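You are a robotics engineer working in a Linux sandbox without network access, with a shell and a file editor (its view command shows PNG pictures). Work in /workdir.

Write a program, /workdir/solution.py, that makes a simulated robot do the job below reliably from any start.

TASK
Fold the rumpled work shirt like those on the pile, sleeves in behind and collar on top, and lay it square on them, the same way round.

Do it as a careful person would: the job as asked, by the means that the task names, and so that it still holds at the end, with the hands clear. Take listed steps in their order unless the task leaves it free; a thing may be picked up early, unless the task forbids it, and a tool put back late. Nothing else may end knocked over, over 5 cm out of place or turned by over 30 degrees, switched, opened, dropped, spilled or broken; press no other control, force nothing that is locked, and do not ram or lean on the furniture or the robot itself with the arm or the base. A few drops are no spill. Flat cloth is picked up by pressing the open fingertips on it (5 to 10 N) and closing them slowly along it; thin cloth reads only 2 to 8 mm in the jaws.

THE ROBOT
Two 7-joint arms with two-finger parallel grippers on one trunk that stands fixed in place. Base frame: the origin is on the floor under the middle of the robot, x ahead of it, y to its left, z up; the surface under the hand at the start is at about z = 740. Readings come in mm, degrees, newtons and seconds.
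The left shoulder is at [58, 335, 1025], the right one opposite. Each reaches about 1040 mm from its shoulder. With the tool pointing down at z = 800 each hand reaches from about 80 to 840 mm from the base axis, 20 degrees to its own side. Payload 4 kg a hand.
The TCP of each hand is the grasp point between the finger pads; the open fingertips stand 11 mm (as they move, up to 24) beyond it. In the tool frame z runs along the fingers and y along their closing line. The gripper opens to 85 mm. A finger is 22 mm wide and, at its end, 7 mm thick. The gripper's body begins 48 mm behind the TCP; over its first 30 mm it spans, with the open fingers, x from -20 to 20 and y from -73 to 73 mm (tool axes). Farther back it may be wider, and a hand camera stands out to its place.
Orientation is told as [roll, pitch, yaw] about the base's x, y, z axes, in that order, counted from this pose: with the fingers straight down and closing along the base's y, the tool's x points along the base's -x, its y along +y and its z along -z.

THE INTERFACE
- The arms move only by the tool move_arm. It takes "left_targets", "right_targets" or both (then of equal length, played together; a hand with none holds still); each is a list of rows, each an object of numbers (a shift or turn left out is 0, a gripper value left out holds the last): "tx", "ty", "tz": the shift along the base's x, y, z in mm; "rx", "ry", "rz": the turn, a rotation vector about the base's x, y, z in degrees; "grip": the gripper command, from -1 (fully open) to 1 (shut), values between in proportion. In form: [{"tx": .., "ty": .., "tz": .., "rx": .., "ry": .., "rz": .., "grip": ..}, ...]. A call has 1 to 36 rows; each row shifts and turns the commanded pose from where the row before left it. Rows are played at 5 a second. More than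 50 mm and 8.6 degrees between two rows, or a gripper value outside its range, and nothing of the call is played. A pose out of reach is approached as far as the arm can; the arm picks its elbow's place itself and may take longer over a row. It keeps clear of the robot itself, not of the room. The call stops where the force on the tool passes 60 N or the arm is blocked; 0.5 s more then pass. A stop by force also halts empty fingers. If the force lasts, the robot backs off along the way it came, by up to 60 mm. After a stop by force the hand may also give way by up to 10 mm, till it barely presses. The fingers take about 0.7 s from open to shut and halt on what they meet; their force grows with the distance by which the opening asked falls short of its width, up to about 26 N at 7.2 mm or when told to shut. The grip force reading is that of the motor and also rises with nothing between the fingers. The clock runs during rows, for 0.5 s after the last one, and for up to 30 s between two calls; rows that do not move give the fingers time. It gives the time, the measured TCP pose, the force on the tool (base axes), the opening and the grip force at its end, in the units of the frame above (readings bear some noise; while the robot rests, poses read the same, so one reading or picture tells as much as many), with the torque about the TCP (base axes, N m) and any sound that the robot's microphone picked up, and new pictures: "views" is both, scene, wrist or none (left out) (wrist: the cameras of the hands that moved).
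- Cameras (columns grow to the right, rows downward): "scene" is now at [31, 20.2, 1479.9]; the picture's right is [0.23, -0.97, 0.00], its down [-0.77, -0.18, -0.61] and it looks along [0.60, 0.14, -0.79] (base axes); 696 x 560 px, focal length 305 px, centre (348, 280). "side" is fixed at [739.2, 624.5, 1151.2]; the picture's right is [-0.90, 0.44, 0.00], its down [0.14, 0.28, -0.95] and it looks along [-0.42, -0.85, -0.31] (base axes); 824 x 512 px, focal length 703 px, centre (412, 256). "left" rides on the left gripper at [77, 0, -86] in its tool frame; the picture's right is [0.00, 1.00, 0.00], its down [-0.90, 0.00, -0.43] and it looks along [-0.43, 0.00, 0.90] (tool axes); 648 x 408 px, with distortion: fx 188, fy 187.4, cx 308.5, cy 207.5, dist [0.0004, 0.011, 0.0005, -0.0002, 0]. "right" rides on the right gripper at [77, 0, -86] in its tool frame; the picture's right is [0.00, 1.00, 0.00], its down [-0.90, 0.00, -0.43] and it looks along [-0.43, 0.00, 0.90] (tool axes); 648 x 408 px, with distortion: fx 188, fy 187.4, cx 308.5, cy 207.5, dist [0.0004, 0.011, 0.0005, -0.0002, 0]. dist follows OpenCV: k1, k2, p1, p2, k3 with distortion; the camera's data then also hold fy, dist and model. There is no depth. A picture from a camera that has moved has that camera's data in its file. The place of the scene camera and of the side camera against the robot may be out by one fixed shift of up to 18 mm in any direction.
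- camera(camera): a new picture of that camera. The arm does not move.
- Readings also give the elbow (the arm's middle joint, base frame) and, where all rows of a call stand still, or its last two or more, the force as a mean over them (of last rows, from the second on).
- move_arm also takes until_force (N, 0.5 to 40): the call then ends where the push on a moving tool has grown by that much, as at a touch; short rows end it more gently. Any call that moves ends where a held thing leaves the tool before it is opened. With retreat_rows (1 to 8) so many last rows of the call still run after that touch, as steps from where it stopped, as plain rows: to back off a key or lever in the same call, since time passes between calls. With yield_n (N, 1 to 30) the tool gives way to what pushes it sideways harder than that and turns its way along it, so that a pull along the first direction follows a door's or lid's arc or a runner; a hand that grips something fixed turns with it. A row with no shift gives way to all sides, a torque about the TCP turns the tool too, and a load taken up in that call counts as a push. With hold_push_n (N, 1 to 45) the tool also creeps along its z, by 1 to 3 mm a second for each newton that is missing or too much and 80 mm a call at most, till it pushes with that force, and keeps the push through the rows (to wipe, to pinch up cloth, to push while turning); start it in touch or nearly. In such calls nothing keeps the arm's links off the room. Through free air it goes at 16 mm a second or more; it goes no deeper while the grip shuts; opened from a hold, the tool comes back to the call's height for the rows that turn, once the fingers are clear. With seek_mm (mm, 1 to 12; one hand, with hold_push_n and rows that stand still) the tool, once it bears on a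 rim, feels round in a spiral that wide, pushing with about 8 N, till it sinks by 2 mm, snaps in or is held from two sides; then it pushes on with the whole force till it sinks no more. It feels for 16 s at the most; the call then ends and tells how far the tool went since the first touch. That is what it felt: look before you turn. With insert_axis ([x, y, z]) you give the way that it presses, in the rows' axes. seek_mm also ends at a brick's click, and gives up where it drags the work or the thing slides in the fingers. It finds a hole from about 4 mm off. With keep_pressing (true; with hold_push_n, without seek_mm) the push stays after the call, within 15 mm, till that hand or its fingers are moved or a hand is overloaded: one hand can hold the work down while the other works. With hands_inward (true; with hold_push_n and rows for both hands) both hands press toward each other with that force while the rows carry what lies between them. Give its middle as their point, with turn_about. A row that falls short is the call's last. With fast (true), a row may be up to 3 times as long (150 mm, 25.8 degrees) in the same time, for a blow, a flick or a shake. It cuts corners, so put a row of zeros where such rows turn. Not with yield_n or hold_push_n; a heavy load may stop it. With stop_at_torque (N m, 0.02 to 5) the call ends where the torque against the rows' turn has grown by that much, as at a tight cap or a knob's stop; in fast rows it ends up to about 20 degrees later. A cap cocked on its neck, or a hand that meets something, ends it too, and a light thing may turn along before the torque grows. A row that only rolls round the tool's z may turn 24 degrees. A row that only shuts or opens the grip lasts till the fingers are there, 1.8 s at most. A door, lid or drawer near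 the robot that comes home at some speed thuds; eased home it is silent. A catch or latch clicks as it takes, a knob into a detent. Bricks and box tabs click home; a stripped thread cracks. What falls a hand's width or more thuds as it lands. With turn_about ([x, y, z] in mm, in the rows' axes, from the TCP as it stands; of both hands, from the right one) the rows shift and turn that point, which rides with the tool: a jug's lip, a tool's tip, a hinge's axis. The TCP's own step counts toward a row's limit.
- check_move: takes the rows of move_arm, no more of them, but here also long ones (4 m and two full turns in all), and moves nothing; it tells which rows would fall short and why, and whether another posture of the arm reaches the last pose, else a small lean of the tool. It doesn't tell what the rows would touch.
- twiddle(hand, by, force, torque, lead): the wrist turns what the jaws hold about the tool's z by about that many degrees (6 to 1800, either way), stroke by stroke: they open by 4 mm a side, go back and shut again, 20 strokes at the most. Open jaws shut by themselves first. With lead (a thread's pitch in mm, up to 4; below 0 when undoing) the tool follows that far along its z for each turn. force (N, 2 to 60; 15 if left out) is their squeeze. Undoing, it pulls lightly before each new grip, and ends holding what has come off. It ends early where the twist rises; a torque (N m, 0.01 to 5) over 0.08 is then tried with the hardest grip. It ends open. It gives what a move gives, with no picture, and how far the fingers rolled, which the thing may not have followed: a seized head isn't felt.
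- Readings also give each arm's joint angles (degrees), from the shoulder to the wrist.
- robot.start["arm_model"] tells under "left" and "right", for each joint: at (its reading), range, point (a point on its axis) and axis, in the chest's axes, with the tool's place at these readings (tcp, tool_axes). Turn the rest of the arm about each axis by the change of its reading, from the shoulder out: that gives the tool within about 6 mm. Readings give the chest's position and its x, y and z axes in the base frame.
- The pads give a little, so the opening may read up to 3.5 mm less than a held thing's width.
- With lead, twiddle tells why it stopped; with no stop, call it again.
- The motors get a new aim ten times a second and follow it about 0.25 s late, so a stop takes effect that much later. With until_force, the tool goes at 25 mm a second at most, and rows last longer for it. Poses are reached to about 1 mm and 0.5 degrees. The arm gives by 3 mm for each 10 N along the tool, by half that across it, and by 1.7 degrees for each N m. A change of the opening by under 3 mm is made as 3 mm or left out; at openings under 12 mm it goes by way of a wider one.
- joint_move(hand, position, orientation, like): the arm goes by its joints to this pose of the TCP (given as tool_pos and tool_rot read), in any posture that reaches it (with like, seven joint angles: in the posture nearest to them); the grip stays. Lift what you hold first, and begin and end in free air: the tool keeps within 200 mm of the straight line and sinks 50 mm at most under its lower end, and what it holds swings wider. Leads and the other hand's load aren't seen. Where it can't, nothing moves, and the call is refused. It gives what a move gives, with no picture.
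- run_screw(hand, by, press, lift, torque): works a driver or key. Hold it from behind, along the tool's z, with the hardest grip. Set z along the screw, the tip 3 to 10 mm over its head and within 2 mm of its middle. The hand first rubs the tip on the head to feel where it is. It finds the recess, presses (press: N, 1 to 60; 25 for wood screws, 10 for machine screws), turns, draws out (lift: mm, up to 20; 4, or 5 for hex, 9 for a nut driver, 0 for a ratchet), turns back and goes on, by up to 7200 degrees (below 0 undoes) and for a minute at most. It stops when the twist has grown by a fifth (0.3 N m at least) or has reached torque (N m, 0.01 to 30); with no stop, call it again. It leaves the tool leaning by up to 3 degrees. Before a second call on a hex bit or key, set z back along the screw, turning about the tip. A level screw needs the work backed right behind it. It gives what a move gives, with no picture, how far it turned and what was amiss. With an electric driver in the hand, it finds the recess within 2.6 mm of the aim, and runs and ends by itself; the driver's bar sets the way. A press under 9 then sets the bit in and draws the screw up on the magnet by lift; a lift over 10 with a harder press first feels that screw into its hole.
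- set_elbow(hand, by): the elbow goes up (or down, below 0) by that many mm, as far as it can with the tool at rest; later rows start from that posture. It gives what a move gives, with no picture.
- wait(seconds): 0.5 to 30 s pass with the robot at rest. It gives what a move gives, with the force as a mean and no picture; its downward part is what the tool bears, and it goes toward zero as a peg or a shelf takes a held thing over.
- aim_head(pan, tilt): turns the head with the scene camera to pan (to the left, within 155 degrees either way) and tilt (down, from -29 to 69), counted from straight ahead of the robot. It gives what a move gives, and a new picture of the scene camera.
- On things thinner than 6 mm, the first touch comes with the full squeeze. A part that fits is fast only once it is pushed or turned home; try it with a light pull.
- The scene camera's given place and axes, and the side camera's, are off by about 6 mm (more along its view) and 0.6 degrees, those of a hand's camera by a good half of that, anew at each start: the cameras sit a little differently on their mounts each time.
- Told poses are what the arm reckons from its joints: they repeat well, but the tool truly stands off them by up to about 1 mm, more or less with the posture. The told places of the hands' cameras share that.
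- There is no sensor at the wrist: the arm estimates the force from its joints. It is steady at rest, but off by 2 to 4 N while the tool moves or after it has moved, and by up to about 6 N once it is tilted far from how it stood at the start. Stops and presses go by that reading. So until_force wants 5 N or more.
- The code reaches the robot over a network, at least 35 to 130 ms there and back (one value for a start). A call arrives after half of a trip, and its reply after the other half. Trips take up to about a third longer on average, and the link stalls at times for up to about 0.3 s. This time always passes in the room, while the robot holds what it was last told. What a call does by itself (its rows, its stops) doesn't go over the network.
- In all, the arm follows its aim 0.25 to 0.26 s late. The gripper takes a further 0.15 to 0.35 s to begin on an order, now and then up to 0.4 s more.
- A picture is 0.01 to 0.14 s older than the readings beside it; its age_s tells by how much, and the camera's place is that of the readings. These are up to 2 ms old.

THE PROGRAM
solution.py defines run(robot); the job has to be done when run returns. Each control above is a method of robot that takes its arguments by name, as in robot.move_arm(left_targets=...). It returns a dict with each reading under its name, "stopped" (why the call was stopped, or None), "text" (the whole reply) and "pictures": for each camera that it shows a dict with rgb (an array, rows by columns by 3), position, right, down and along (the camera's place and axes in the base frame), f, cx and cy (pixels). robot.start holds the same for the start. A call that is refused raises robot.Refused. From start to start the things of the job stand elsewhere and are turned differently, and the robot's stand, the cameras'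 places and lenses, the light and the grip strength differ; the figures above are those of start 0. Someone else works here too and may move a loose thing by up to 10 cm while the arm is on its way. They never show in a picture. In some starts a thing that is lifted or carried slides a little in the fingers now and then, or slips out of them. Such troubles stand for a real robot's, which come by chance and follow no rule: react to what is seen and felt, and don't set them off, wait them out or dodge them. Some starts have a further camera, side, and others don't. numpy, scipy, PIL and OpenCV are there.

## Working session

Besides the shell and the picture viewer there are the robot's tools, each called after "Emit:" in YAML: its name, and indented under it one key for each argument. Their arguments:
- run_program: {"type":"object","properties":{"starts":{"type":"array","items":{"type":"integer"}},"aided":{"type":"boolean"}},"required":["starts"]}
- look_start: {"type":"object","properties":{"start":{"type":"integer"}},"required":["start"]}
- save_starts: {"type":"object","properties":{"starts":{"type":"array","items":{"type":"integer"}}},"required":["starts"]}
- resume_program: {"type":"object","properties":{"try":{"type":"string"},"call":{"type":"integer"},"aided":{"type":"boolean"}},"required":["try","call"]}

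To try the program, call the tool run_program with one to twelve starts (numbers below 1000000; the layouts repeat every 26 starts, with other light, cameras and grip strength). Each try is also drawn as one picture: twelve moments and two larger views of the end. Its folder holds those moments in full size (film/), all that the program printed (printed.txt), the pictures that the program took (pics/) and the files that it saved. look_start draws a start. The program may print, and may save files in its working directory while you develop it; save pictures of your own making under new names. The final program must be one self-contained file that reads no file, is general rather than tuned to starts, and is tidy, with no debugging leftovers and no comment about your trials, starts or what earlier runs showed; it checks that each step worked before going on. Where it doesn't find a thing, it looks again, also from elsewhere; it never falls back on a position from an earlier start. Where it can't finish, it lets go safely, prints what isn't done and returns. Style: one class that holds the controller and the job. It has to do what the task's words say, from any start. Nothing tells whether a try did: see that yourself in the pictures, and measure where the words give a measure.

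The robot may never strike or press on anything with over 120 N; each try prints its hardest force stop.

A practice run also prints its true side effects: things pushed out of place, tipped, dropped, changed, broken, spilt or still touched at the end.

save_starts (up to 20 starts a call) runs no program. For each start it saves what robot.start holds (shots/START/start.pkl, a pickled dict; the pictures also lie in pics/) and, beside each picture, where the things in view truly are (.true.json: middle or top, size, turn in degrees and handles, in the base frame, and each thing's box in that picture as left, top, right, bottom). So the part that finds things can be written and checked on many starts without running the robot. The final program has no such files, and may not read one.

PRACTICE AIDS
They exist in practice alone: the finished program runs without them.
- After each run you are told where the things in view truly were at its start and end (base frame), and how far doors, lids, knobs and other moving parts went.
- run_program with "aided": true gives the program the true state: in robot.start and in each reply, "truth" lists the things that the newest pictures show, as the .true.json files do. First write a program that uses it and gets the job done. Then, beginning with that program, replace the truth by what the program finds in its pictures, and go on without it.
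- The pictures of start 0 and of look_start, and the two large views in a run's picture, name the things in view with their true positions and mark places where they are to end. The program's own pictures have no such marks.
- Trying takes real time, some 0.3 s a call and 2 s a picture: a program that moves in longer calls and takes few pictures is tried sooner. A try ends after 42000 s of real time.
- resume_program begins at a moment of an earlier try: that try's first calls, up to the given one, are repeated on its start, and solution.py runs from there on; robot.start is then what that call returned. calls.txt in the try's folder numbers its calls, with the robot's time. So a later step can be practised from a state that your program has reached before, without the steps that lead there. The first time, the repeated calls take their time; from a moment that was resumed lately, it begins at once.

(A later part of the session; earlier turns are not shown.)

```bash
cd /workdir && sed -n 420,860p src/base.py
```

```text
            reply = self.call("move_arm", fast=fast, views=views if first + 36 >= len(stages) else "none",
                              **{hand + "_targets": rows[first:first + 36] for hand, rows in steps.items()})
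            slip = re.search(r"row (\d+).*left the tool", reply["stopped"] or "")
            if slip and resumed < 3 and self.hold() >= ONE_LAYER:
                number = stages[min(first + int(slip.group(1)), len(stages)) - 1]
                return self.play({hand: way[number:] for hand, way in poses.items()}, fast, views, resumed + 1)
            if slip:
                raise Slip("the cloth slipped out of the fingers")
            if reply["stopped"]:
                raise Setback(f"the arms were stopped ({reply['stopped']})")
        for hand in poses:
            if np.linalg.norm(np.array(self.state[hand + "_tool_pos"]) - last[hand][0]) > 25:
                raise Setback(f"the {hand} hand fell short")
        return reply

    def glide(self, ways, step=46.0, ease=2, yaws=None, straighten=False, views="none"):
        """Move the fingertips together along polylines, starting and ending gently."""
        lines = {hand: np.vstack([self.tip(hand), way]) for hand, way in ways.items()}
        turns = {hand: (yaws or {}).get(hand, self.yaw[hand]) - self.yaw[hand] for hand in ways}
        legs = np.max([np.linalg.norm(np.diff(line, axis=0), axis=1) for line in lines.values()], axis=0)
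        marks = np.append(0, np.cumsum(legs + 1e-6))
        count = ease + 1 + int(max(marks[-1] / step, max(map(abs, turns.values())) / (step / 7)))
        pace = np.minimum(ease + 1, np.minimum(np.arange(1, count + 1), np.arange(count, 0, -1)))
        poses = {}
        for hand, line in lines.items():
            poses[hand] = []
            for done in np.cumsum(pace) / pace.sum():
                tip = np.array([np.interp(done * marks[-1], marks, line[:, axis]) for axis in range(3)])
                duck = self.duck[hand] * (1 - done * straighten)
                poses[hand].append((tip, attitude(hand, tip, self.yaw[hand] + done * turns[hand], duck), None))
            self.yaw[hand] += turns[hand]
            self.duck[hand] = duck
        return self.play(poses, fast=step > 48, views=views)

    def home(self, hands=HANDS):
        for hand in hands:
            side = np.sign(SHOULDER[hand][1])
            self.call("joint_move", hand=hand, position=[480, 290 * side, 1100], orientation=[0, 0, 180],
                      like=[6, 20, 0, 75, 0, 85, -6 * side])
            self.yaw[hand], self.duck[hand] = 180.0, 0.0

    def park(self, hand, y):
        """Take an idle hand at least as far to its own side as `y`."""
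        tip = self.tip(hand)
        if (y - tip[1]) * SHOULDER[hand][1] > 0:
            self.glide({hand: [[440, y, 1075]]}, step=90, ease=1, yaws={hand: 180.0})

    def raise_elbows(self, hands=HANDS):
        """Turning the wrists makes the elbows wander; put them back on top."""
        for hand in hands:
            if abs(self.swivel(hand)) > 9:
                self.call("set_elbow", hand=hand, by=300)

    # ---- seeing ----

    def scan(self, columns):
        """Hand-camera pictures of the table's whole depth; `columns` gives the y of each hand that looks."""
        rows = [(self.edge + 150, 0.0), (min(self.edge + 420, 640.0), max(0.0, (self.edge - 200) / 9))]
        if np.mean([self.tip(hand)[0] for hand in columns]) > self.edge + 300:
            rows.reverse()
        pictures = []
        for x, lean in rows:
            poses = {}
            for hand, y in columns.items():
                tip = np.array([x + 5 * lean, y, 1075.0])
                upright = attitude(hand, tip, 180.0)
                tilted = leaning((1, 0), lean) * Rotation.from_euler("z", 180, degrees=True)
                poses[hand] = [(tip, tilted if lean and (least_lean(hand, tip, (1, 0)) or 0) < lean else upright, -1.0)]
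                self.yaw[hand] = 180.0
            reply = self.play(poses, fast=True, views="wrist")
            pictures += [reply["pictures"][hand] for hand in columns]
        self.raise_elbows()
        return pictures

    def find_workspace(self):
        """Find the table's edge, the pile, and the free stretch of table between it and the other things."""
        for columns in ({"left": 290, "right": -290}, {"left": 450, "right": -150}):
            pictures = self.scan(columns)
            blue = top_view(pictures, PILE_TOP - 7)[1]
            fits = [self.fit_pile(outline) for outline in outlines(blue > BLUE, 50000)]
            if fits and min(cost for _, cost in fits) < 14:
                break
        else:
            raise Setback("the pile was not found")
        self.pile = min(fits, key=lambda fit: fit[1])[0]
        colours, blue = top_view(pictures, TABLE + 4)
        rows, columns = (MAP_X[:, 0] < 430) & (MAP_X[:, 0] > 170), np.abs(MAP_Y[0]) < 350
        band, bare = colours[rows][:, columns], (blue[rows][:20, columns] < 0.2).all(0)
        change = np.median(np.abs(band / (np.median(band[:20], axis=0) + 1) - 1).max(-1)[:, bare], axis=1)
        self.edge = float(MAP_X[rows, 0][np.argmax(change > 0.22)]) if change.max() > 0.22 else 200.0
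        grey = colours.mean(-1)
        other = (grey > 1.3 * cv2.medianBlur(np.minimum(grey, 255).astype(np.uint8), 91)) | (blue < -0.35)
        other &= (MAP_X > self.edge + 30) & (MAP_X < self.edge + 450) & (cv2.erode(grey, np.ones((25, 25))) > 5)
        for outline in outlines(blue > 0.25, 15000):
            other &= ~region(outline, 25)
        self.locate_pile()
        right = self.pile_edge() + 8
        self.left_end = min([y for y in (o[:, 1].min() for o in outlines(other, 400)) if y > right + 300], default=right + 780)
        self.axis = max(self.edge + 305, 595.0)
        self.measure_room()

    def measure_room(self):
        left, right = self.left_end, self.pile_edge() + 8
        self.room = left - right
        self.middle = float(np.clip(100, min(right + 380, (left + right) / 2), max(left - 380, (left + right) / 2)))

    def watch_pile(self, pictures):
        """Notice if someone has moved the pile."""
        near = region(place(self.pile, whole(FOLDED)), 150)
        for outline in outlines((top_view(pictures, PILE_TOP - 6)[1] > BLUE) & near, 70000):
            pose, cost = self.fit_pile(outline)
            self.note("watch", off=pose - self.pile, cost=cost)
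            if cost < 6 and np.linalg.norm(pose[:2] - self.pile[:2]) > 35:
                self.pile = pose
                self.measure_room()

    def calibrate(self, hand, xy, height):
        """Find how far a hand's camera sees things off their place: look at the cloth at `xy` twice, half a turn apart."""
        target = np.append(xy, height)
        outward = unit((target - SHOULDER[hand])[:2])
        neutral = heading(outward) + 180
        for lean in range(0, 50, 5):
            tilt = leaning(outward, lean)
            needed = least_lean(hand, target + tilt.apply([0, 0, 330]) + np.append(20 * outward, 0), outward)
            if needed is not None and needed <= lean:
                break
        self.glide({hand: [target + tilt.apply([0, 0, 330])]}, step=90, ease=1, yaws={hand: neutral})
        seen = []
        for yaw in (neutral - 90, neutral, neutral + 90, neutral):
            turn = tilt * Rotation.from_euler("z", yaw, degrees=True)
            tip = target + turn.apply([CAMERA_OUT * (yaw != neutral), 0, 330])
            reply = self.play({hand: [(tip, turn, -1.0)]}, fast=True, views="none" if yaw == neutral else "wrist")
            self.raise_elbows([hand])
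            if yaw != neutral:
                near = np.hypot(MAP_X - xy[0], MAP_Y - xy[1]) < 260
                patches = outlines((top_view([reply["pictures"][hand]], height)[1] > BLUE) & near, 8000)
                seen += [(centre(patch), turn) for patch in patches[:1]]
        if len(seen) == 2 and np.linalg.norm(seen[0][0] - seen[1][0]) < 30:
            self.bias[hand] += seen[0][1].inv().apply(np.append(seen[0][0] - seen[1][0], 0) / 2) * [1, 1, 0]
        self.note("bias " + hand, bias=self.bias[hand], lean=lean)

    @staticmethod
    def fit_pile(outline):
        depth = depth_map(outline)
        return min((refine(depth, sample(whole(FOLDED)), (*outline.mean(0), angle), 30.0) for angle in (-20, 0, 20)),
                   key=lambda fit: fit[1])

    def pile_edge(self):
        """The y of the pile's leftmost point."""
        return place(self.pile, whole(FOLDED))[:, 1].max()

    def view_pile(self, height):
        """The pile, with whatever cloth touches it, seen from straight above."""
        self.park("left", self.pile[1] + 560)
        for shift in (0, 100, -100):
            colours, blue = top_view(self.scan({"right": max(self.pile[1] + shift, -640.0)}), height)
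            patches = outlines((blue > BLUE) & region(place(self.pile, whole(FOLDED)), 220), 50000)
            if patches:
                return View(colours, blue, min(patches, key=lambda patch: np.linalg.norm(centre(patch) - self.pile[:2])))
        raise Setback("the pile was not found again")

    def locate_pile(self):
        """Measure the bare pile; returns its view."""
        for _ in range(3):
            view, before = self.view_pile(PILE_TOP - 6), self.pile
            self.pile = self.fit_pile(view.outline)[0]
            if np.linalg.norm(self.pile[:2] - before[:2]) < 80:
                break
        return view

    def survey(self, height=4.0):
        """Look for the shirt on the free part of the table, then more widely."""
        for spread in (210, 340):
            columns = {"left": min(self.middle + spread, 720.0), "right": self.middle - spread}
            pictures = self.scan(columns)
            self.watch_pile(pictures)
            view = self.shirt_in(*top_view(pictures, TABLE + height))
            if view:
                return view
        raise Setback("the shirt was not found")

    def shirt_in(self, colours, blue):
        """The view of the largest patch of cloth beside the pile, or None."""
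        pile = np.vstack([place(self.pile, whole(FOLDED)) + shift for shift in ((0, 6), (30, -70), (-30, -70))])
        cloth = (blue > BLUE) & ~region(cv2.convexHull(np.float32(pile))[:, 0], 12) & (MAP_X > self.edge - 90)
        patches = outlines(cloth, 8000)
        return View(colours, blue, patches[0]) if patches else None

    # ---- handling cloth ----

    def pinch_pose(self, hand, xy, normal, give, floor=0.0, scoop=0.0, duck=0.0, hover=105.0):
        """Fingertip point, orientation, yaw and awkwardness of a pinch with both fingertips on the table."""
        options = []
        for closing in normal + np.linspace(-give, give, 9):
            outward = toward(closing + 90)
            radial = outward @ unit(xy - SHOULDER[hand][:2])
            outward = outward * np.sign(radial + 1e-6)
            under_wrist = xy + WRIST_TO_TIPS * np.radians(scoop) * toward(closing)
            leans = [least_lean(hand, above(under_wrist, height), outward, duck) for height in (floor, floor + hover - 40)]
            if None not in leans and max(map(abs, leans)) < 56:
                lean, yaw = max(leans, key=abs), yaw_for(hand, xy, closing)
                turn = leaning(outward, lean) * leaning(toward(closing), -scoop) * Rotation.from_euler("z", yaw, degrees=True)
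                tip = above(xy, floor + 9 * abs(np.sin(np.radians(lean))))
                options.append((tip, turn, yaw, (not duck) * abs(lean) + 0.15 * abs(closing - normal) + 80 * duck * (1 - abs(radial))))
        return min(options, key=lambda option: option[3], default=(None, None, None, np.inf))

    def approach(self, goals, width, height=105.0):
        """Turn the wrists where they are, then bring each hand to hover over its (fingertip point, orientation, yaw)."""
        ready, hover = {}, {}
        for hand, (tip, turn, self.yaw[hand]) in goals.items():
            ready[hand] = [(self.tip(hand), attitude(hand, self.tip(hand), self.yaw[hand]), opening(width))]
            hover[hand] = [(tip + height * turn.apply(UP) + rise * UP, turn, None) for rise in (40, 0)]
        for poses in (ready, hover):
            self.play(poses, fast=True)
            self.raise_elbows(goals)

    def pinch(self, spots, width=44.0, floor=0.5, scoop=0.0, lift=30.0, descent=(105, 14, 5)):
        """Press the open fingertips on the cloth at each hand's spot, shut them, lift, and check the hold."""
        goals = {hand: self.pinch_pose(hand, *spot, floor, scoop, self.duck[hand], descent[0])[:3] for hand, spot in spots.items()}
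        if any(tip is None for tip, _, _ in goals.values()):
            raise Setback("the cloth is out of reach")
        self.approach(goals, width, descent[0])
        grasp = {hand: [(tip + height * UP, turn, None) for height in descent[1:]]
                 + [(tip, turn, None), (tip, turn, 1.0), (tip + lift * UP, turn, None)] for hand, (tip, turn, _) in goals.items()}
        self.holding |= set(spots)
        self.play(grasp)
        self.check_hold()

    def pinch_layers(self, rims, width=50.0, floor=0.0):
        """Pinch a thick edge: the inner finger rests on top while the outer one slides along the table toward it."""
        stages, goals, count = {}, {}, int(width / 12)
        for hand, (xy, normal, give) in rims.items():
            yaw = self.pinch_pose(hand, xy - width / 2 * toward(normal), normal, give, floor, 24.0, self.duck[hand])[2]
            if yaw is None:
                raise Setback("the cloth is out of reach")
            closing = normal + wrap(yaw + 90 - normal, 180)
            stages[hand] = []
            for gap, scoop in zip(np.linspace(width, 14, count), np.linspace(10, 24, count)):
                height = floor + (gap / 2 + 7) * np.sin(np.radians(scoop)) - retraction(gap)
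                middle = xy - (width - gap / 2) * toward(closing)
                tip, turn, _, _ = self.pinch_pose(hand, middle, closing, 0.0, height, scoop, self.duck[hand])
                if tip is None:
                    raise Setback("the cloth is out of reach")
                stages[hand].append((tip, turn, opening(gap)))
            goals[hand] = (*stages[hand][0][:2], yaw)
        self.approach(goals, width)
        self.holding |= set(rims)
        self.play({hand: [(poses[0][0] + height * UP, poses[0][1], None) for height in (22, 9, 0)]
                   for hand, poses in stages.items()})
        self.play({hand: poses[1:] + [(*poses[-1][:2], 1.0)] for hand, poses in stages.items()})
        self.check_hold()

    def take(self, view, choose, least=TWO_LAYERS, pinch=None, width=44.0, floor=0.5, **how):
        """Pinch the spots that `choose` finds in a view; after a poor hold, look again and open wider.

        Returns the places that are held and the view in which they were found.
        """
        for attempt in range(3):
            spots = choose(view)
            try:
                (pinch or self.pinch)(spots, width + 12 * (attempt > 0), min(floor, 2.0) if attempt else floor, **how)
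                if self.hold() >= least or attempt == 2:
                    return {hand: spot[0] for hand, spot in spots.items()}, view
            except Slip:
                pass
            self.glide({hand: [above(self.tip(hand)[:2], 12)] for hand in spots}, ease=0)
            self.release({hand: 35 * toward(spot[1]) for hand, spot in spots.items()}, width=30)
            before, view = view, self.survey()
            if np.linalg.norm(centre(view.outline) - centre(before.outline)) > 30:
                raise Setback("the shirt was moved")
        raise Setback("the cloth could not be pinched")

    def hold(self):
        """The thinnest hold of the hands that should hold cloth."""
        return min((self.state[hand + "_width"] for hand in self.holding), default=np.inf)

    def check_hold(self):
        if self.hold() < ONE_LAYER:
            raise Slip("a hand holds no cloth")

    def carry(self, ways, **options):
        self.glide(ways, **options)
        self.check_hold()

    def release(self, wipes, width=24.0, rise=0.0):
        """Open the fingers a little and stroke outward by each hand's shift, which lays the pinched end flat.

        Over other cloth the stroke has to rise, or it drags the end along.
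        """
        poses = {}
        for hand, shift in wipes.items():
            tip, turn = self.tip(hand), self.orientation(hand)
            way = [tip + np.append(shift, rise) / 2, tip + np.append(shift, rise), tip + np.append(shift, 90)]
            poses[hand] = [(tip, turn, opening(width))] + [
                (p, attitude(hand, p, self.yaw[hand], self.duck[hand]), None) for p in way]
            self.duck[hand] = 0.0
        self.holding -= set(wipes)
        self.play(poses)

    def lay(self, ends, drop, turn=0.0):
        """Hang the cloth from both hands, then let it down moving away from the robot till they are at `ends`."""
        far = np.mean([xy[0] for xy in ends.values()])
        travel = min(drop + 12, far - NEAREST_HANG)

        def way(*stations):
            return {hand: [above((far - travel + ahead, xy[1]) + ahead / travel * np.array([xy[0] - far, 0]), height)
                           for ahead, height in stations] for hand, xy in ends.items()}

        yaws = {hand: yaw_for(hand, ends[hand], self.yaw[hand] + 90) for hand in HANDS}
        yaws = {hand: self.yaw[hand] + np.clip(yaws[hand] + turn - self.yaw[hand], -60, 60) for hand in HANDS}
        self.carry(way((0, drop + 40)), step=85, ease=3, yaws=yaws)
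        self.carry(way((15, travel - 20), (0.8 * travel, 0.22 * travel), (travel, 8)), ease=1)
        self.release({"left": np.array([38.0, 15.0]), "right": np.array([38.0, -15.0])})

    def put_down(self, hand):
        """Let the shirt down from one hand on the free part of the table."""
        x, y = self.edge + 250, max(min(self.middle, 250.0), self.pile_edge() + 220)
        self.park(*(("right", y - 330) if hand == "left" else ("left", y + 330)))
        self.carry({hand: [above((x, y), 740)]}, step=80, ease=3, yaws={hand: 180.0}, straighten=True)
        self.carry({hand: [above((x, y + 50), 70)]}, step=60, ease=1)
        self.release({hand: np.array([0.0, 10.0])}, width=70)

    def let_go(self):
        """After a setback: put down what is still held up, and clear the hands."""
        held = [hand for hand in HANDS if hand in self.holding and self.state[hand + "_width"] >= ONE_LAYER
                and self.tip(hand)[2] > PILE_TOP + 60]
        self.holding = set(held[:1])
        for hand in HANDS:
            if hand not in self.holding:
                tip = self.tip(hand)
                self.play({hand: [(tip, self.orientation(hand), opening(50))]})
                if tip[2] < 950:
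                    back = np.append(30 * unit(SHOULDER[hand][:2] - tip[:2]), 0)
                    self.glide({hand: [tip + 60 * UP, tip + back + 200 * UP]}, step=70, ease=0, straighten=True)
        for hand in held[:1]:
            self.put_down(hand)
        self.home()

    # ---- spreading the shirt out ----

    def lay_by_diagonal(self, view, aim, floor):
        """Hang the shirt from the spot of its rim nearest to `aim`, take its lowest corner too, and lay it out.

        Returns the two places at which it was let go.
        """
        def choose(seen):
            rim = seen.outline[seen.outline[:, 0] > self.edge + 12]
            point = rim[np.linalg.norm(rim - aim, axis=1).argmin()]
            return seen.rim(point, give=55, inset=28) if heaped else seen.rim(point, give=40)

        heaped = floor > 1
        x, y = self.edge + 210, min(self.middle - 170, 170.0)
        if self.pinch_pose("left", *choose(view), floor, 8, hover=170)[0] is None:
            self.park("left", choose(view)[0][1] + 330)
            self.take(view, lambda seen: {"right": choose(seen)}, ONE_LAYER, floor=2.0, **HEAP_PINCH)
            self.put_down("right")
            return []
        self.park("right", min(y - 260, choose(view)[0][1] - 340))
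        self.take(view, lambda seen: {"left": choose(seen)}, ONE_LAYER, floor=floor, **(HEAP_PINCH if heaped else {}))
        self.park("right", y - 260)
        self.carry({"left": [above((x, y), 860)]}, step=90, ease=3, yaws={"left": 180.0})
        lookout = [x - 20, y - 200, 1030]
        self.carry({"left": [above((x, y + 10), 770), above((x, y + 380), 420)], "right": [self.tip("right"), lookout]},
                   step=60, ease=1, yaws={"right": 180.0})
        tail = self.pinch_tail(lookout)
        half = min(y + 780 - tail[1], 720.0, self.room - 70) / 2
        far = min(self.edge + 530, 850.0)
        ends = {"left": np.array([far, self.middle + half - 10]), "right": np.array([far, self.middle - half - 10])}
        self.lay(ends, 530)
        return list(ends.values())

    def pinch_tail(self, lookout):
        """Pinch with the right hand the end of the shirt that trails on the table from the left; returns its place."""
        for attempt in range(4):
            view = self.shirt_in(*top_view([self.call("camera", camera="right")["pictures"]["right"]], TABLE + 4))
            spot = view and view.rim(view.farthest([0, -1]), give=40, inset=13 + 6 * attempt)
            if not spot or spot[0][1] > self.tip("left")[1] - 130:
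                self.carry({"left": [self.tip("left") + [0, 90, -90]]}, ease=1)
                continue
            try:
                self.pinch({"right": spot}, min(44 + 14 * attempt, 72))
                return spot[0]
            except Slip:
                self.holding.discard("right")
                self.check_hold()
                self.play({"right": [(self.tip("right"), self.orientation("right"), -1.0)]})
                self.glide({"right": [lookout]}, step=90, ease=0, yaws={"right": 180.0})
        raise Setback("the lowest corner could not be pinched")

    def lay_by_side(self, view, pose, sign, lies_open):
        """Take one side by its shoulder and hem corner, and lay the shirt along the table with that side farthest."""
        def choose(seen):
            return {"left": seen.rim(place(pose, SHOULDER_HOLD * [sign, 1]), give=30),
                    "right": seen.rim(seen.hem_corner(pose, sign), give=40)}

        held, _ = self.take(view, choose)
        between = held["left"] - held["right"]
        span = np.clip(np.linalg.norm(between) + 6, 562, 580) if lies_open else 550.0
        hem = self.middle - 330
        ends = {"left": np.array([self.axis + 208, hem + span]), "right": np.array([self.axis + 208, hem])}
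        self.lay(ends, SHIRT[:, 0].max() + SHOULDER_HOLD[0] - 10, turn=wrap(90 - heading(between)) / 2)
        return [ends["right"] + [30, -15]]

    def open_pose(self, view):
        """The shirt's pose if it lies open with its collar to the left, else None; and its flaws, under 1 if flat."""
        points, normals = sample(whole(SHIRT))
        body = np.abs(points[:, 0]) < 241
        guess = search(view.depth, view.outline, (points[body], normals[body]), np.zeros(2), range(66, 120, 6))[0]
        pose, corners, neck, cost = view.frame(guess, 200)
        length, skew = np.linalg.norm(neck[:2] - pose[:2]), abs(wrap(neck[2] - pose[2]))
        slant = abs(wrap(heading(corners[-1] - corners[1]) - 90 - pose[2]))
        width = min(np.ptp(view.edges(pose, along)) for along in (40, 200, 330))
        creases = view.creases(pose, FOLD, 30, 600)
        self.note("flat?", pose=pose, collar=cost, length=length, skew=skew, hem=slant, width=width, up=view.face_up(pose), creases=creases)
        if cost > 7 or not 590 < length < 690 or max(skew, slant) > 16 or width < 360:
            return None, np.inf
        return pose, max(cost / 6, abs(length - 650) / 30, skew / 9, slant / 8, (470 - width) / 40, creases / 0.055)

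    def clear_side(self, view, ends):
        """A side that shows from its hem corner to its shoulder: whether the collar is to the left, sign and pose."""
        sides = []
        for sign in (1, -1):
            pose, cost = view.side(sign)
            expected = any(np.linalg.norm(place(pose, (240 * sign, 0)) - end) < 130 for end in ends)
            leftward = 20 < wrap(pose[2]) < 160
            self.note("side", sign=sign, pose=pose, cost=cost, expected=expected, up=view.face_up(pose))
            if cost < (13.5 if expected and leftward else 10):
                sides.append((cost, leftward, sign, pose))
        return min(sides, key=lambda side: side[0], default=(0, False, 0, None))[1:]

    def spread(self):
        """Lay the shirt flat and face down along the table; returns its view and pose."""
        ends, flips, misses = [], 0, 0
        while True:
            view = self.survey()
            pose, flaws = self.open_pose(view)
            lies_open = pose is not None
            if lies_open and not view.face_up(pose) and flaws < max(1, flips / 3):
                return view, pose
            if self.lays >= MOST_LAYS:
                raise Setback("the shirt would not lie flat")
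```

```bash
cd /workdir && sed -n 860,1400p src/base.py; cat src/devbot.py; cat solution.py; cat dev/wrapper.py
```

```text
                raise Setback("the shirt would not lie flat")
            self.lays += 1
            leftward, sign, pose = (True, -1, pose) if lies_open else self.clear_side(view, ends)
            try:
                if leftward and misses < 2 and flips < (7 if lies_open else 3):
                    ends, flips = self.lay_by_side(view, pose, sign, lies_open), flips + 1
                elif sign and misses < 2:
                    ends, flips = self.lay_by_diagonal(view, place(pose, (335 * sign, 545)), 0.5), 0
                else:
                    aim, floor = (NEAR, 0.5) if ends else (RIGHT, 7.0) if self.lays == 1 else (LEFT, 2.0)
                    ends, flips = self.lay_by_diagonal(view, aim, floor), 0
                misses = 0
            except Setback as setback:
                print(f"Spreading the shirt again: {setback}.")
                self.let_go()
                ends, misses = [], misses + 1

    # ---- folding ----

    def check(self, faults):
        """Raise the first of the named faults that is present; the last attempt goes on regardless."""
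        present = [name for name, found in faults.items() if found]
        if present and self.strict:
            raise Setback(present[0])
        return present

    def fold_over(self, spots, targets, stretch):
        """Swing the pinched edge over in an arc from `spots` to `targets`, drawing it out by `stretch` on the way."""
        apart = stretch / 2 * unit(spots["left"] - spots["right"])
        ways = {}
        for hand, outward in zip(HANDS, (apart, -apart)):
            middle, radius = (spots[hand] + targets[hand]) / 2, (spots[hand] - targets[hand]) / 2
            ways[hand] = [above(middle + radius * np.cos(angle) + outward * min(angle / 2, 1), 19 + self.arc * np.sin(angle))
                          for angle in np.radians([25, 50, 75, 105, 130, 155, 180])]
        self.carry(ways, step=36.0, ease=1)

    def fold_side(self, view, pose, sign, stops):
        """Fold the far (+1) or the near (-1) side with its sleeve onto the back; returns the new view and pose.

        `stops` tells how far short of the middle line the shoulder and the hem corner are let go.
        """
        def choose(seen):
            if sign > 0:
                shoulder = seen.rim(place(pose, (268, 590)), give=55)
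            else:
                out = np.clip(place(pose, (0, 560))[0] - self.edge - 18, 265, 295)
                shoulder = seen.rim(place(pose, (-out, np.interp(out, SHIRT[5:3:-1, 0], SHIRT[5:3:-1, 1]))), give=30)
            return {"left": shoulder, "right": seen.rim(seen.hem_corner(pose, sign), give=40)}

        held, seen = self.take(view, choose, lift=15)
        pose = seen.follow(view, pose, pose)
        stops = dict(zip(HANDS, stops))
        if sign < 0:
            # The sleeve's end trails behind the hand and has to come to lie inside the fold.
            stops["left"] = min(stops["left"] + 287 + unplace(pose, held["left"])[0], 72)
        self.fold_over(held, {hand: place(pose, (sign * stops[hand], unplace(pose, xy)[1])) for hand, xy in held.items()},
                       8.0 if sign > 0 else -4.0)
        self.release({hand: place((0, 0, pose[2]), (-26 * sign, 0)) for hand in HANDS}, width=30, rise=26)
        view = self.survey(7)
        pose = view.follow(seen, pose, pose, 90.0) if sign > 0 else pose
        self.note("sides", held=[unplace(pose, xy) for xy in held.values()], stops=list(stops.values()), pose=pose, edges=[view.edges(pose, a) for a in (40, 150, 300, 450, 570)], neck=unplace(pose, view.frame(pose, 120)[2][:2]))
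        return view, pose

    def fold_sides(self, view, pose):
        """Fold both sides in; the second fold makes up in part for the first, and a later attempt for both."""
        excess = np.zeros(2)
        for sign in (1, -1):
            view, pose = self.fold_side(view, pose, sign, self.stops[sign] - np.clip(excess, -24, 24))
            edges = np.array([[view.edges(pose, along) for along in stations] for stations in ((400, 460, 520), (60, 130, 200))])
            error = sign * edges[..., int(sign > 0)].mean(1) - SIDE_FOLD + np.clip(excess, -24, 24) / 2
            self.stops[sign] -= np.clip(error, -30, 30)
            self.note("error", error=error)
            self.check({"a side is not folded straight": np.abs(error).max() > 30})
            excess = error
        widths = [np.ptp(view.edges(pose, along)) for along in range(300, 541, 40)]
        self.check({"the sides are not folded straight": max(abs(np.mean(widths) - 274) / 26, np.ptp(widths) / 45) > 1})
        return view, pose

    def far_and_near(self, spots):
        """Share out two spots that lie one behind the other; the near hand ducks under the far one's arm."""
        spots = sorted(spots, key=lambda spot: -spot[0][0])
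        far, near = min((HANDS, HANDS[::-1]), key=lambda hands: max(
            self.pinch_pose(hand, *spot, 3.0)[3] for hand, spot in zip(hands, spots)) + 8 * (hands[0] == "right"))
        self.duck[near] = 1.0
        return dict(zip((far, near), spots))

    def fold_hem(self, view, pose):
        """Roll the hem over onto the shoulders; returns the package's view and pose."""
        def choose(seen):
            return self.far_and_near([(place(pose, (across, seen.ends(pose, across)[0] + 9)), pose[2] + 180, 45.0)
                                      for across in seen.edges(pose, 40) + (20, -20)])

        pose = view.frame(pose, 120)[0]
        held, view = self.take(view, choose, width=52.0, floor=2.0, scoop=4, lift=20)
        pose, _, neck, _ = view.frame(pose, 120)
        length, way = np.linalg.norm(neck[:2] - pose[:2]), toward(pose[2])
        drag = place(pose, (0, 620))[1] - max(300.0, self.pile_edge() + 375)
        if drag > 40:
            self.carry({hand: [above(xy + 8 * way, 70), above(xy + (12 - drag) * way, 70)] for hand, xy in held.items()}, ease=1)
            pose, held = np.append(pose[:2] - drag * way, pose[2]), {hand: xy - drag * way for hand, xy in held.items()}
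        reach = 2 * (length + GROWTH - FOLDED_LENGTH) - 20
        stations = ((30, 75), (110, 85), (reach - 150, 85), (reach - 40, 56), (reach, 38))
        self.carry({hand: [above(xy + ahead * way, height) for ahead, height in stations] for hand, xy in held.items()}, ease=1)
        self.release({hand: 28 * way + 6 * unit(xy - sum(held.values()) / 2) for hand, xy in held.items()}, width=32, rise=28)
        view = self.survey(12)
        pose = view.package(pose)
        self.check_package(view, pose)
        return view, pose

    def check_package(self, view, pose):
        edges = np.array([view.edges(pose, along) for along in range(30, 271, 10)])
        width, length = np.median(np.ptp(edges, axis=1)), view.length(pose)
        neck = view.frame(np.append(place(pose, (0, length - 670)), pose[2]), 120)[2]
        self.note("package", pose=pose, edges=edges[::4], ends=[view.ends(pose, a) for a in (-115, -75, 0, 75, 115)], neck=unplace(pose, neck[:2]))
        print(f"The folded shirt measures {width:.0f} by {length:.0f} mm.")
        self.check({"the folded shirt is not of the pile's size": max(abs(width - 2 * FOLD), abs(length + GROWTH - FOLDED_LENGTH)) > TOLERANCE,
                    "something sticks out of the folded shirt": np.abs(edges).max() > width / 2 + 20,
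                    "the collar is not in the middle": abs(unplace(pose, neck[:2])[0]) > TOLERANCE})

    # ---- stacking ----

    def slide_pile(self, target):
        """Push the pile sideways to the pose `target` with the right hand's spread fingertips, low on its side."""
        way = target[:2] - self.pile[:2]
        across = place((0, 0, self.pile[2]), (1, 0))
        normal = heading(across * np.sign(way @ across))
        slant = np.clip(wrap(heading(way) - normal), -28, 28)
        push = toward(normal + slant)
        contact = self.pile[:2] - push * (FOLD + 9) / np.cos(np.radians(slant))
        distance = way @ push
        yaw = yaw_for("right", contact + way / 2, self.pile[2])

        def low(mark, height=0.0):
            xy, turned = contact + mark * push, (target[2] - self.pile[2]) * np.clip(2 * mark / distance, 0, 1)
            for skew in range(0, 50, 3):
                outward = toward(self.pile[2] + turned - 90 + skew)
                lean = least_lean("right", above(xy, 60 * (mark < 0)), outward)
                if lean is not None and lean < 30:
                    break
            else:
                raise Setback("the pile's side is out of reach")
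            if way[1] < 0:
                lean = max(lean, 15.0) if lean > -1 else lean
            elif lean > 9:
                # Turn the hand so that neither fingertip stands higher than the lowest shirt.
                turned += max(0.0, skew - np.degrees(np.arcsin(0.14 / np.sin(np.radians(lean)))))
            turn = leaning(outward, lean) * Rotation.from_euler("z", yaw + turned, degrees=True)
            return above(xy, height + 2.5 + np.abs(turn.as_matrix()[2, :2]) @ [11, 33] - retraction(52)), turn, opening(52)

        self.approach({"right": (*low(-45)[:2], yaw)}, 52)
        self.play({"right": [low(-45, 40), low(-45, 12), low(-45)]})
        self.note("down", plan=low(-45)[0], off=self.tip("right") - low(-45)[0])
        self.play({"right": [low(-35), low(-25)]})
        self.note("down", plan=low(-25)[0], off=self.tip("right") - low(-25)[0])
        if self.tip("right")[2] > low(-25)[0][2] + 5:
            raise Setback("the fingers did not get down beside the pile")
        marks = np.append([-15, -5, 5, 17], np.linspace(32, max(distance - 10, 32), 2 + int(distance / 26)))
        self.play({"right": [low(mark) for mark in marks[marks < distance]]
                   + [low(distance), low(distance - 15), low(distance - 40, 5), low(distance - 40, 150)]})
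        self.yaw["right"] += target[2] - self.pile[2]
        self.pile = np.append(self.pile[:2] + distance * push, target[2])

    def square_pile(self):
        """Measure the pile, and push its top shirt back if a push has slid it along the one below."""
        for _ in range(3):
            left, right = self.locate_pile().edges(self.pile, 0)
            self.note("pile width", edges=[left, right])
            if right - left < 2 * FOLD + 25:
                return
            self.pile[:2] = place(self.pile, (left + FOLD, 0))
            self.slide_pile(np.append(place(self.pile, (right - left - 2 * FOLD + 15, 0)), self.pile[2]))
        raise Setback("the pile is not square")

    def fetch_pile(self, view):
        """Slide the pile toward the folded shirt if the left hand could not otherwise reach over it."""
        self.locate_pile()
        for attempt in range(3):
            corners = place(self.pile, [(-115, 205), (-115, -180)]) - SHOULDER["left"][:2]
            wanted = max(-y - np.sqrt(max(reach ** 2 - x ** 2, 0)) for (x, y), reach in zip(corners, (930, 860)))
            distance = min(wanted, view.outline[:, 1].min() - self.pile_edge() - 70)
            if distance < (50 if attempt else 30):
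                return
            if self.pile_home is None:
                self.pile_home = self.pile.copy()
            self.slide_pile(self.pile + [0, distance, 0])
            self.square_pile()
        raise Setback("the pile could not be brought within reach")

    def return_pile(self):
        """Push the pile back to where it stood."""
        for attempt in range(4):
            if self.pile_home is None or abs(self.pile_home[1] - self.pile[1]) < 18:
                return
            if attempt < 3:
                before, pose = self.view_pile(PILE_TOP + 5), self.pile
                self.slide_pile(self.pile_home)
                self.pile = self.view_pile(PILE_TOP + 5).follow(before, pose, self.pile)
                self.note("returned", pose=self.pile, home=self.pile_home)
        raise Setback("the pile is not back in its place")

    def stack(self, view, pose):
        """Lift the package by its fold, turn it, and lay it on the pile collar first, toward the robot."""
        def choose(seen):
            self.duck["right"] = 1.6
            spots = zip(HANDS, seen.edges(pose, 45)[::-1] + (-32, 32))
            return {hand: (place(pose, (across, seen.ends(pose, across)[0] - 7)), pose[2] + 180, 20.0) for hand, across in spots}

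        _, view = self.take(view, choose, ALL_LAYERS, self.pinch_layers, width=50.0, floor=0.0)
        pose = view.package(np.append(place(pose, (0, -40)), pose[2]))
        across, bites = (dict(zip(HANDS, values)) for values in unplace(pose, [self.tip(hand)[:2] for hand in HANDS]).T)
        bite = np.mean(list(bites.values()))
        # The hand that holds nearer to the collar stays lower, so that the shirt hangs straight.
        lower = {hand: bites[hand] - bite for hand in HANDS}
        hang, lift = view.length(pose) - 45, PILE_TOP - TABLE
        last = 47 - (view.length(pose) + GROWTH) / 2
        self.note("stack", pose=pose, held=[unplace(pose, self.tip(hand)[:2]) for hand in HANDS], hang=hang)
        self.carry({hand: [above(place(pose, (across[hand], bite + ahead * hang)), rise * hang + 15 - lower[hand])
                           for ahead, rise in ((0, 0.1), (0.15, 0.5), (0.3, 0.9), (0.2, 1.15))] for hand in HANDS}, step=38)
        self.on_pile = True
        origin, start = place(pose, (0, bite + 0.2 * hang)), place(self.pile, (0, last + hang + 25))
        turn = wrap(self.pile[2] + 180 - pose[2])
        yaws = {}
        for hand in HANDS:
            neutral = heading(self.pile[:2] - SHOULDER[hand][:2]) + 180
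            yaws[hand] = np.clip(self.yaw[hand] + turn, neutral - 115, neutral + 115)
        route = [(*(origin + (start - origin) * done), pose[2] + turn * done) for done in np.linspace(0.2, 1, 5)]
        self.carry({hand: [above(place(stop, (across[hand], 0)), hang + lift + 35 - lower[hand]) for stop in route]
                    for hand in HANDS}, yaws=yaws, step=38, ease=5, straighten=True)
        stations = ((hang + 25, hang, 0), (hang - 25, hang - 40, 0), (90, 70, 0.3), (35, 30, 1), (0, 20, 1))
        self.carry({hand: [above(place(self.pile, (-across[hand], last + ahead + flat * lower[hand])),
                                 lift + height - (1 - flat) * lower[hand]) for ahead, height, flat in stations]
                    for hand in HANDS}, step=36)
        self.release({hand: place((0, 0, self.pile[2]), (0, -36)) for hand in HANDS}, width=40)

    def check_stack(self):
        """Check that the shirt lies on the pile, print up and within its edges; returns the faults."""
        view = self.view_pile(PILE_TOP + 10)
        overhang = (np.abs(unplace(self.pile, view.outline)).max(0) - (FOLD, FOLDED_LENGTH / 2)).max()
        lettering = unplace(self.pile, view.lettering())
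        offset, slant = np.inf, np.inf
        if len(lettering) > 40:
            offset, slant = np.abs(lettering.mean(0) - PRINT).max(), np.degrees(np.arctan(np.polyfit(*lettering.T, 1)[0]))
        self.note("placed", edges=[view.edges(self.pile, a) for a in (-150, -75, 0, 60, 120)], ends=[view.ends(self.pile, a) for a in (-115, -75, 0, 75, 115)], print=lettering.mean(0) if len(lettering) else 0, slant=slant, creases=view.creases(self.pile, 110, -150, 90))
        print(f"On the pile it overhangs by {overhang:.0f} mm, and its print is {offset:.0f} mm out of place.")
        return self.check({"the shirt overhangs the pile": overhang > TOLERANCE + 5,
                           "the shirt does not lie square on the pile": offset > TOLERANCE + 3 or abs(slant) > 15})

    def clear_pile(self):
        """Take the shirt off the pile if it touches it, and put it down on the free part of the table."""
        for angle in (130, -130, 20, 160, -30):
            beside = self.shirt_in(*top_view(self.scan({"left": self.middle + 210, "right": self.middle - 210}), TABLE + 4))
            if beside and beside.outline[:, 1].min() > self.pile_edge() + 35:
                self.on_pile = False
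                return
            view = self.view_pile(PILE_TOP)
            spot = view.rim(view.farthest(toward(self.pile[2] + angle)), give=55, inset=24)
            raised = (np.abs(unplace(self.pile, spot[0])) < (FOLD + 40, FOLDED_LENGTH / 2 + 40)).all()
            try:
                self.pinch({"right": spot}, floor=2.0 + raised * (PILE_TOP - TABLE), lift=120, **HEAP_PINCH)
                self.put_down("right")
            except Setback:
                self.let_go()
        raise Setback("the shirt could not be taken off the pile")

    # ---- the job ----

    def prepare(self):
        self.home()
        self.find_workspace()
        self.calibrate("right", self.pile[:2], PILE_TOP - 6)
        heap = centre(self.survey(30).outline)
        self.park("right", heap[1] - 450)
        self.calibrate("left", heap, TABLE + 30)

    def start_over(self):
        self.let_go()
        if self.on_pile:
            self.clear_pile()
        self.locate_pile()
        self.return_pile()
        self.measure_room()

    def fold_and_stack(self):
        """Returns what is amiss with the shirt on the pile."""
        view, pose = self.fold_hem(*self.fold_sides(*self.spread()))
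        self.fetch_pile(view)
        self.stack(view, pose)
        return self.check_stack()

    def run(self):
        troubles = (Setback, self.robot.Refused)
        undone, prepared = [], False
        for attempt in range(ATTEMPTS):
            self.strict = attempt < ATTEMPTS - 1 and self.lays < MOST_LAYS - 5
            try:
                if prepared:
                    self.start_over()
                else:
                    self.prepare()
                    prepared = True
                undone = self.fold_and_stack()
                break
            except troubles as trouble:
                print(f"Attempt {attempt + 1} did not work out: {trouble}.")
                undone = [f"the shirt is not folded and stacked ({trouble})"]
        for step in (self.let_go, self.return_pile, self.home):
            try:
                step()
            except troubles as trouble:
                undone.append(str(trouble))
        print("Not done: " + "; ".join(undone) + "." if undone else "The shirt lies folded on the pile.")

    def note(self, what, **facts):
        pass


def run(robot):
    ShirtFolder(robot).run()
import sys,os,time,pickle,traceback; sys.path.insert(0,'/workdir/src')
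import base
from base import *
def rnd(v):
    try: return np.round(np.array(v,float),3 if np.abs(np.array(v,float)).max()<1 else 1).tolist()
    except Exception: return v
class Quit(Exception): pass
class Dev(ShirtFolder):
    limit=7000
    def __init__(s,robot):
        super().__init__(robot); s.f=open('log.txt','a'); s.n=0; s.t0=time.time(); s.truth=robot.start.get('truth'); base.print=lambda *a:s.log('PRINT',*a)
    def log(s,*a): print(*a,file=s.f,flush=True)
    def note(s,what,**k): s.log('   >>',what,*[f'{a}={rnd(b)}' for a,b in k.items()])
    def call(s,control,**k):
        if time.time()-s.t0>s.limit: s.log('QUIT'); raise Quit()
        r=super().call(control,**k); s.n+=1; st=s.state
        who=[x.name for x in traceback.extract_stack()[::-1]]; who=[w for w in who if w not in('play','glide','carry','call')][:2]
        rows=len(k.get('left_targets') or k.get('right_targets') or [])
        lean=lambda h:int(np.degrees(np.arccos(min(1,s.orientation(h).apply(UP)[2]))))
        s.log(f"#{s.n} [{st['t']:.1f}|{time.time()-s.t0:.0f}] {'<'.join(who)}({rows})",*[f"{h[0].upper()}{s.tip(h).round().astype(int).tolist()} w{st[h+'_width']} t{lean(h)} F{int(np.linalg.norm(st[h+'_wrist_force']))} j3,7:{int(st[h+'_joint angles'][2])},{int(st[h+'_joint angles'][6])}" for h in HANDS],r.get('stopped') or '',*[l[:200] for l in r.get('text','').split('\n') if 'reach' in l or 'sound' in l or 'CLOSE' in l])
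        if r.get('truth') and r.get('pictures'): s.truth=r['truth']
        return r
    def dump(s,v):
        np.savez_compressed(f'view{s.n:03d}.npz',c=np.clip(v.colours,0,255).astype(np.uint8),b=v.blue.astype(np.float16),o=v.outline)
        pickle.dump({k:x for k,x in s.__dict__.items() if k in('edge','middle','axis','room','pile','yaw','pile_home','bias','lays')},open(f'state{s.n:03d}.pkl','wb'))
        for t in s.truth or []:
            if 'rumpled' in t['name']: s.log('     T',np.array(t['own_corners']).astype(int).tolist(),'neck',np.array(t['neck']).astype(int).tolist(),t['lies_open'],t['top_z'])
    def carry(s,ways,**k):
        k.setdefault('views','scene'); return super().carry(ways,**k)
    def survey(s,*a):
        v=super().survey(*a); s.dump(v); return v
    def view_pile(s,*a):
        v=super().view_pile(*a); s.note('pile',pose=s.pile,true=[t['centre']+[t['yaw']+90] for t in s.truth or [] if 'folded' in t['name']])
        if s.on_pile: s.dump(v); s.true()
        return v
    def prepare(b):
        super().prepare(); b.note('ws',edge=b.edge,middle=b.middle,axis=b.axis,room=b.room)
        b.call('aim_head',pan=heading([550,b.middle-100]),tilt=42)
    def true(b):
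        for t in b.truth or []:
            if 'rumpled' in t['name'] and any('folded' in q['name'] for q in b.truth):
                P=max([q for q in b.truth if 'folded' in q['name']],key=lambda q:q['centre'][2]); P=np.array(P['centre'][:2]+[P['yaw']+90])
                b.note('true',corners=unplace(P,np.array(t['corners'])[:,:2]),centre=unplace(P,t['centre'][:2]),neck=unplace(P,t['neck'][:2]),own=unplace(P,np.array(t['own_corners'])[:,:2]),top=t['top_z']-779)
import sys; sys.path.insert(0,'/workdir/src')
from devbot import *
V={1:dict(arc=42),6:dict(arc=42),10:dict(arc=56),12:dict(arc=30),20:dict(arc=56),25:dict(arc=30)}
def job(b,v={}):
    b.__dict__.update(v)
    try: b.run()
    except Quit: pass
def run(robot):
    job(Dev(robot),V[int(os.getcwd().split('start')[-1])%26])
import sys; sys.path.insert(0,'/workdir/src')
from devbot import *
V={}
def job(b,v={}):
    b.__dict__.update(v)
    try: b.run()
    except Quit: pass
def run(robot):
    job(Dev(robot))
```

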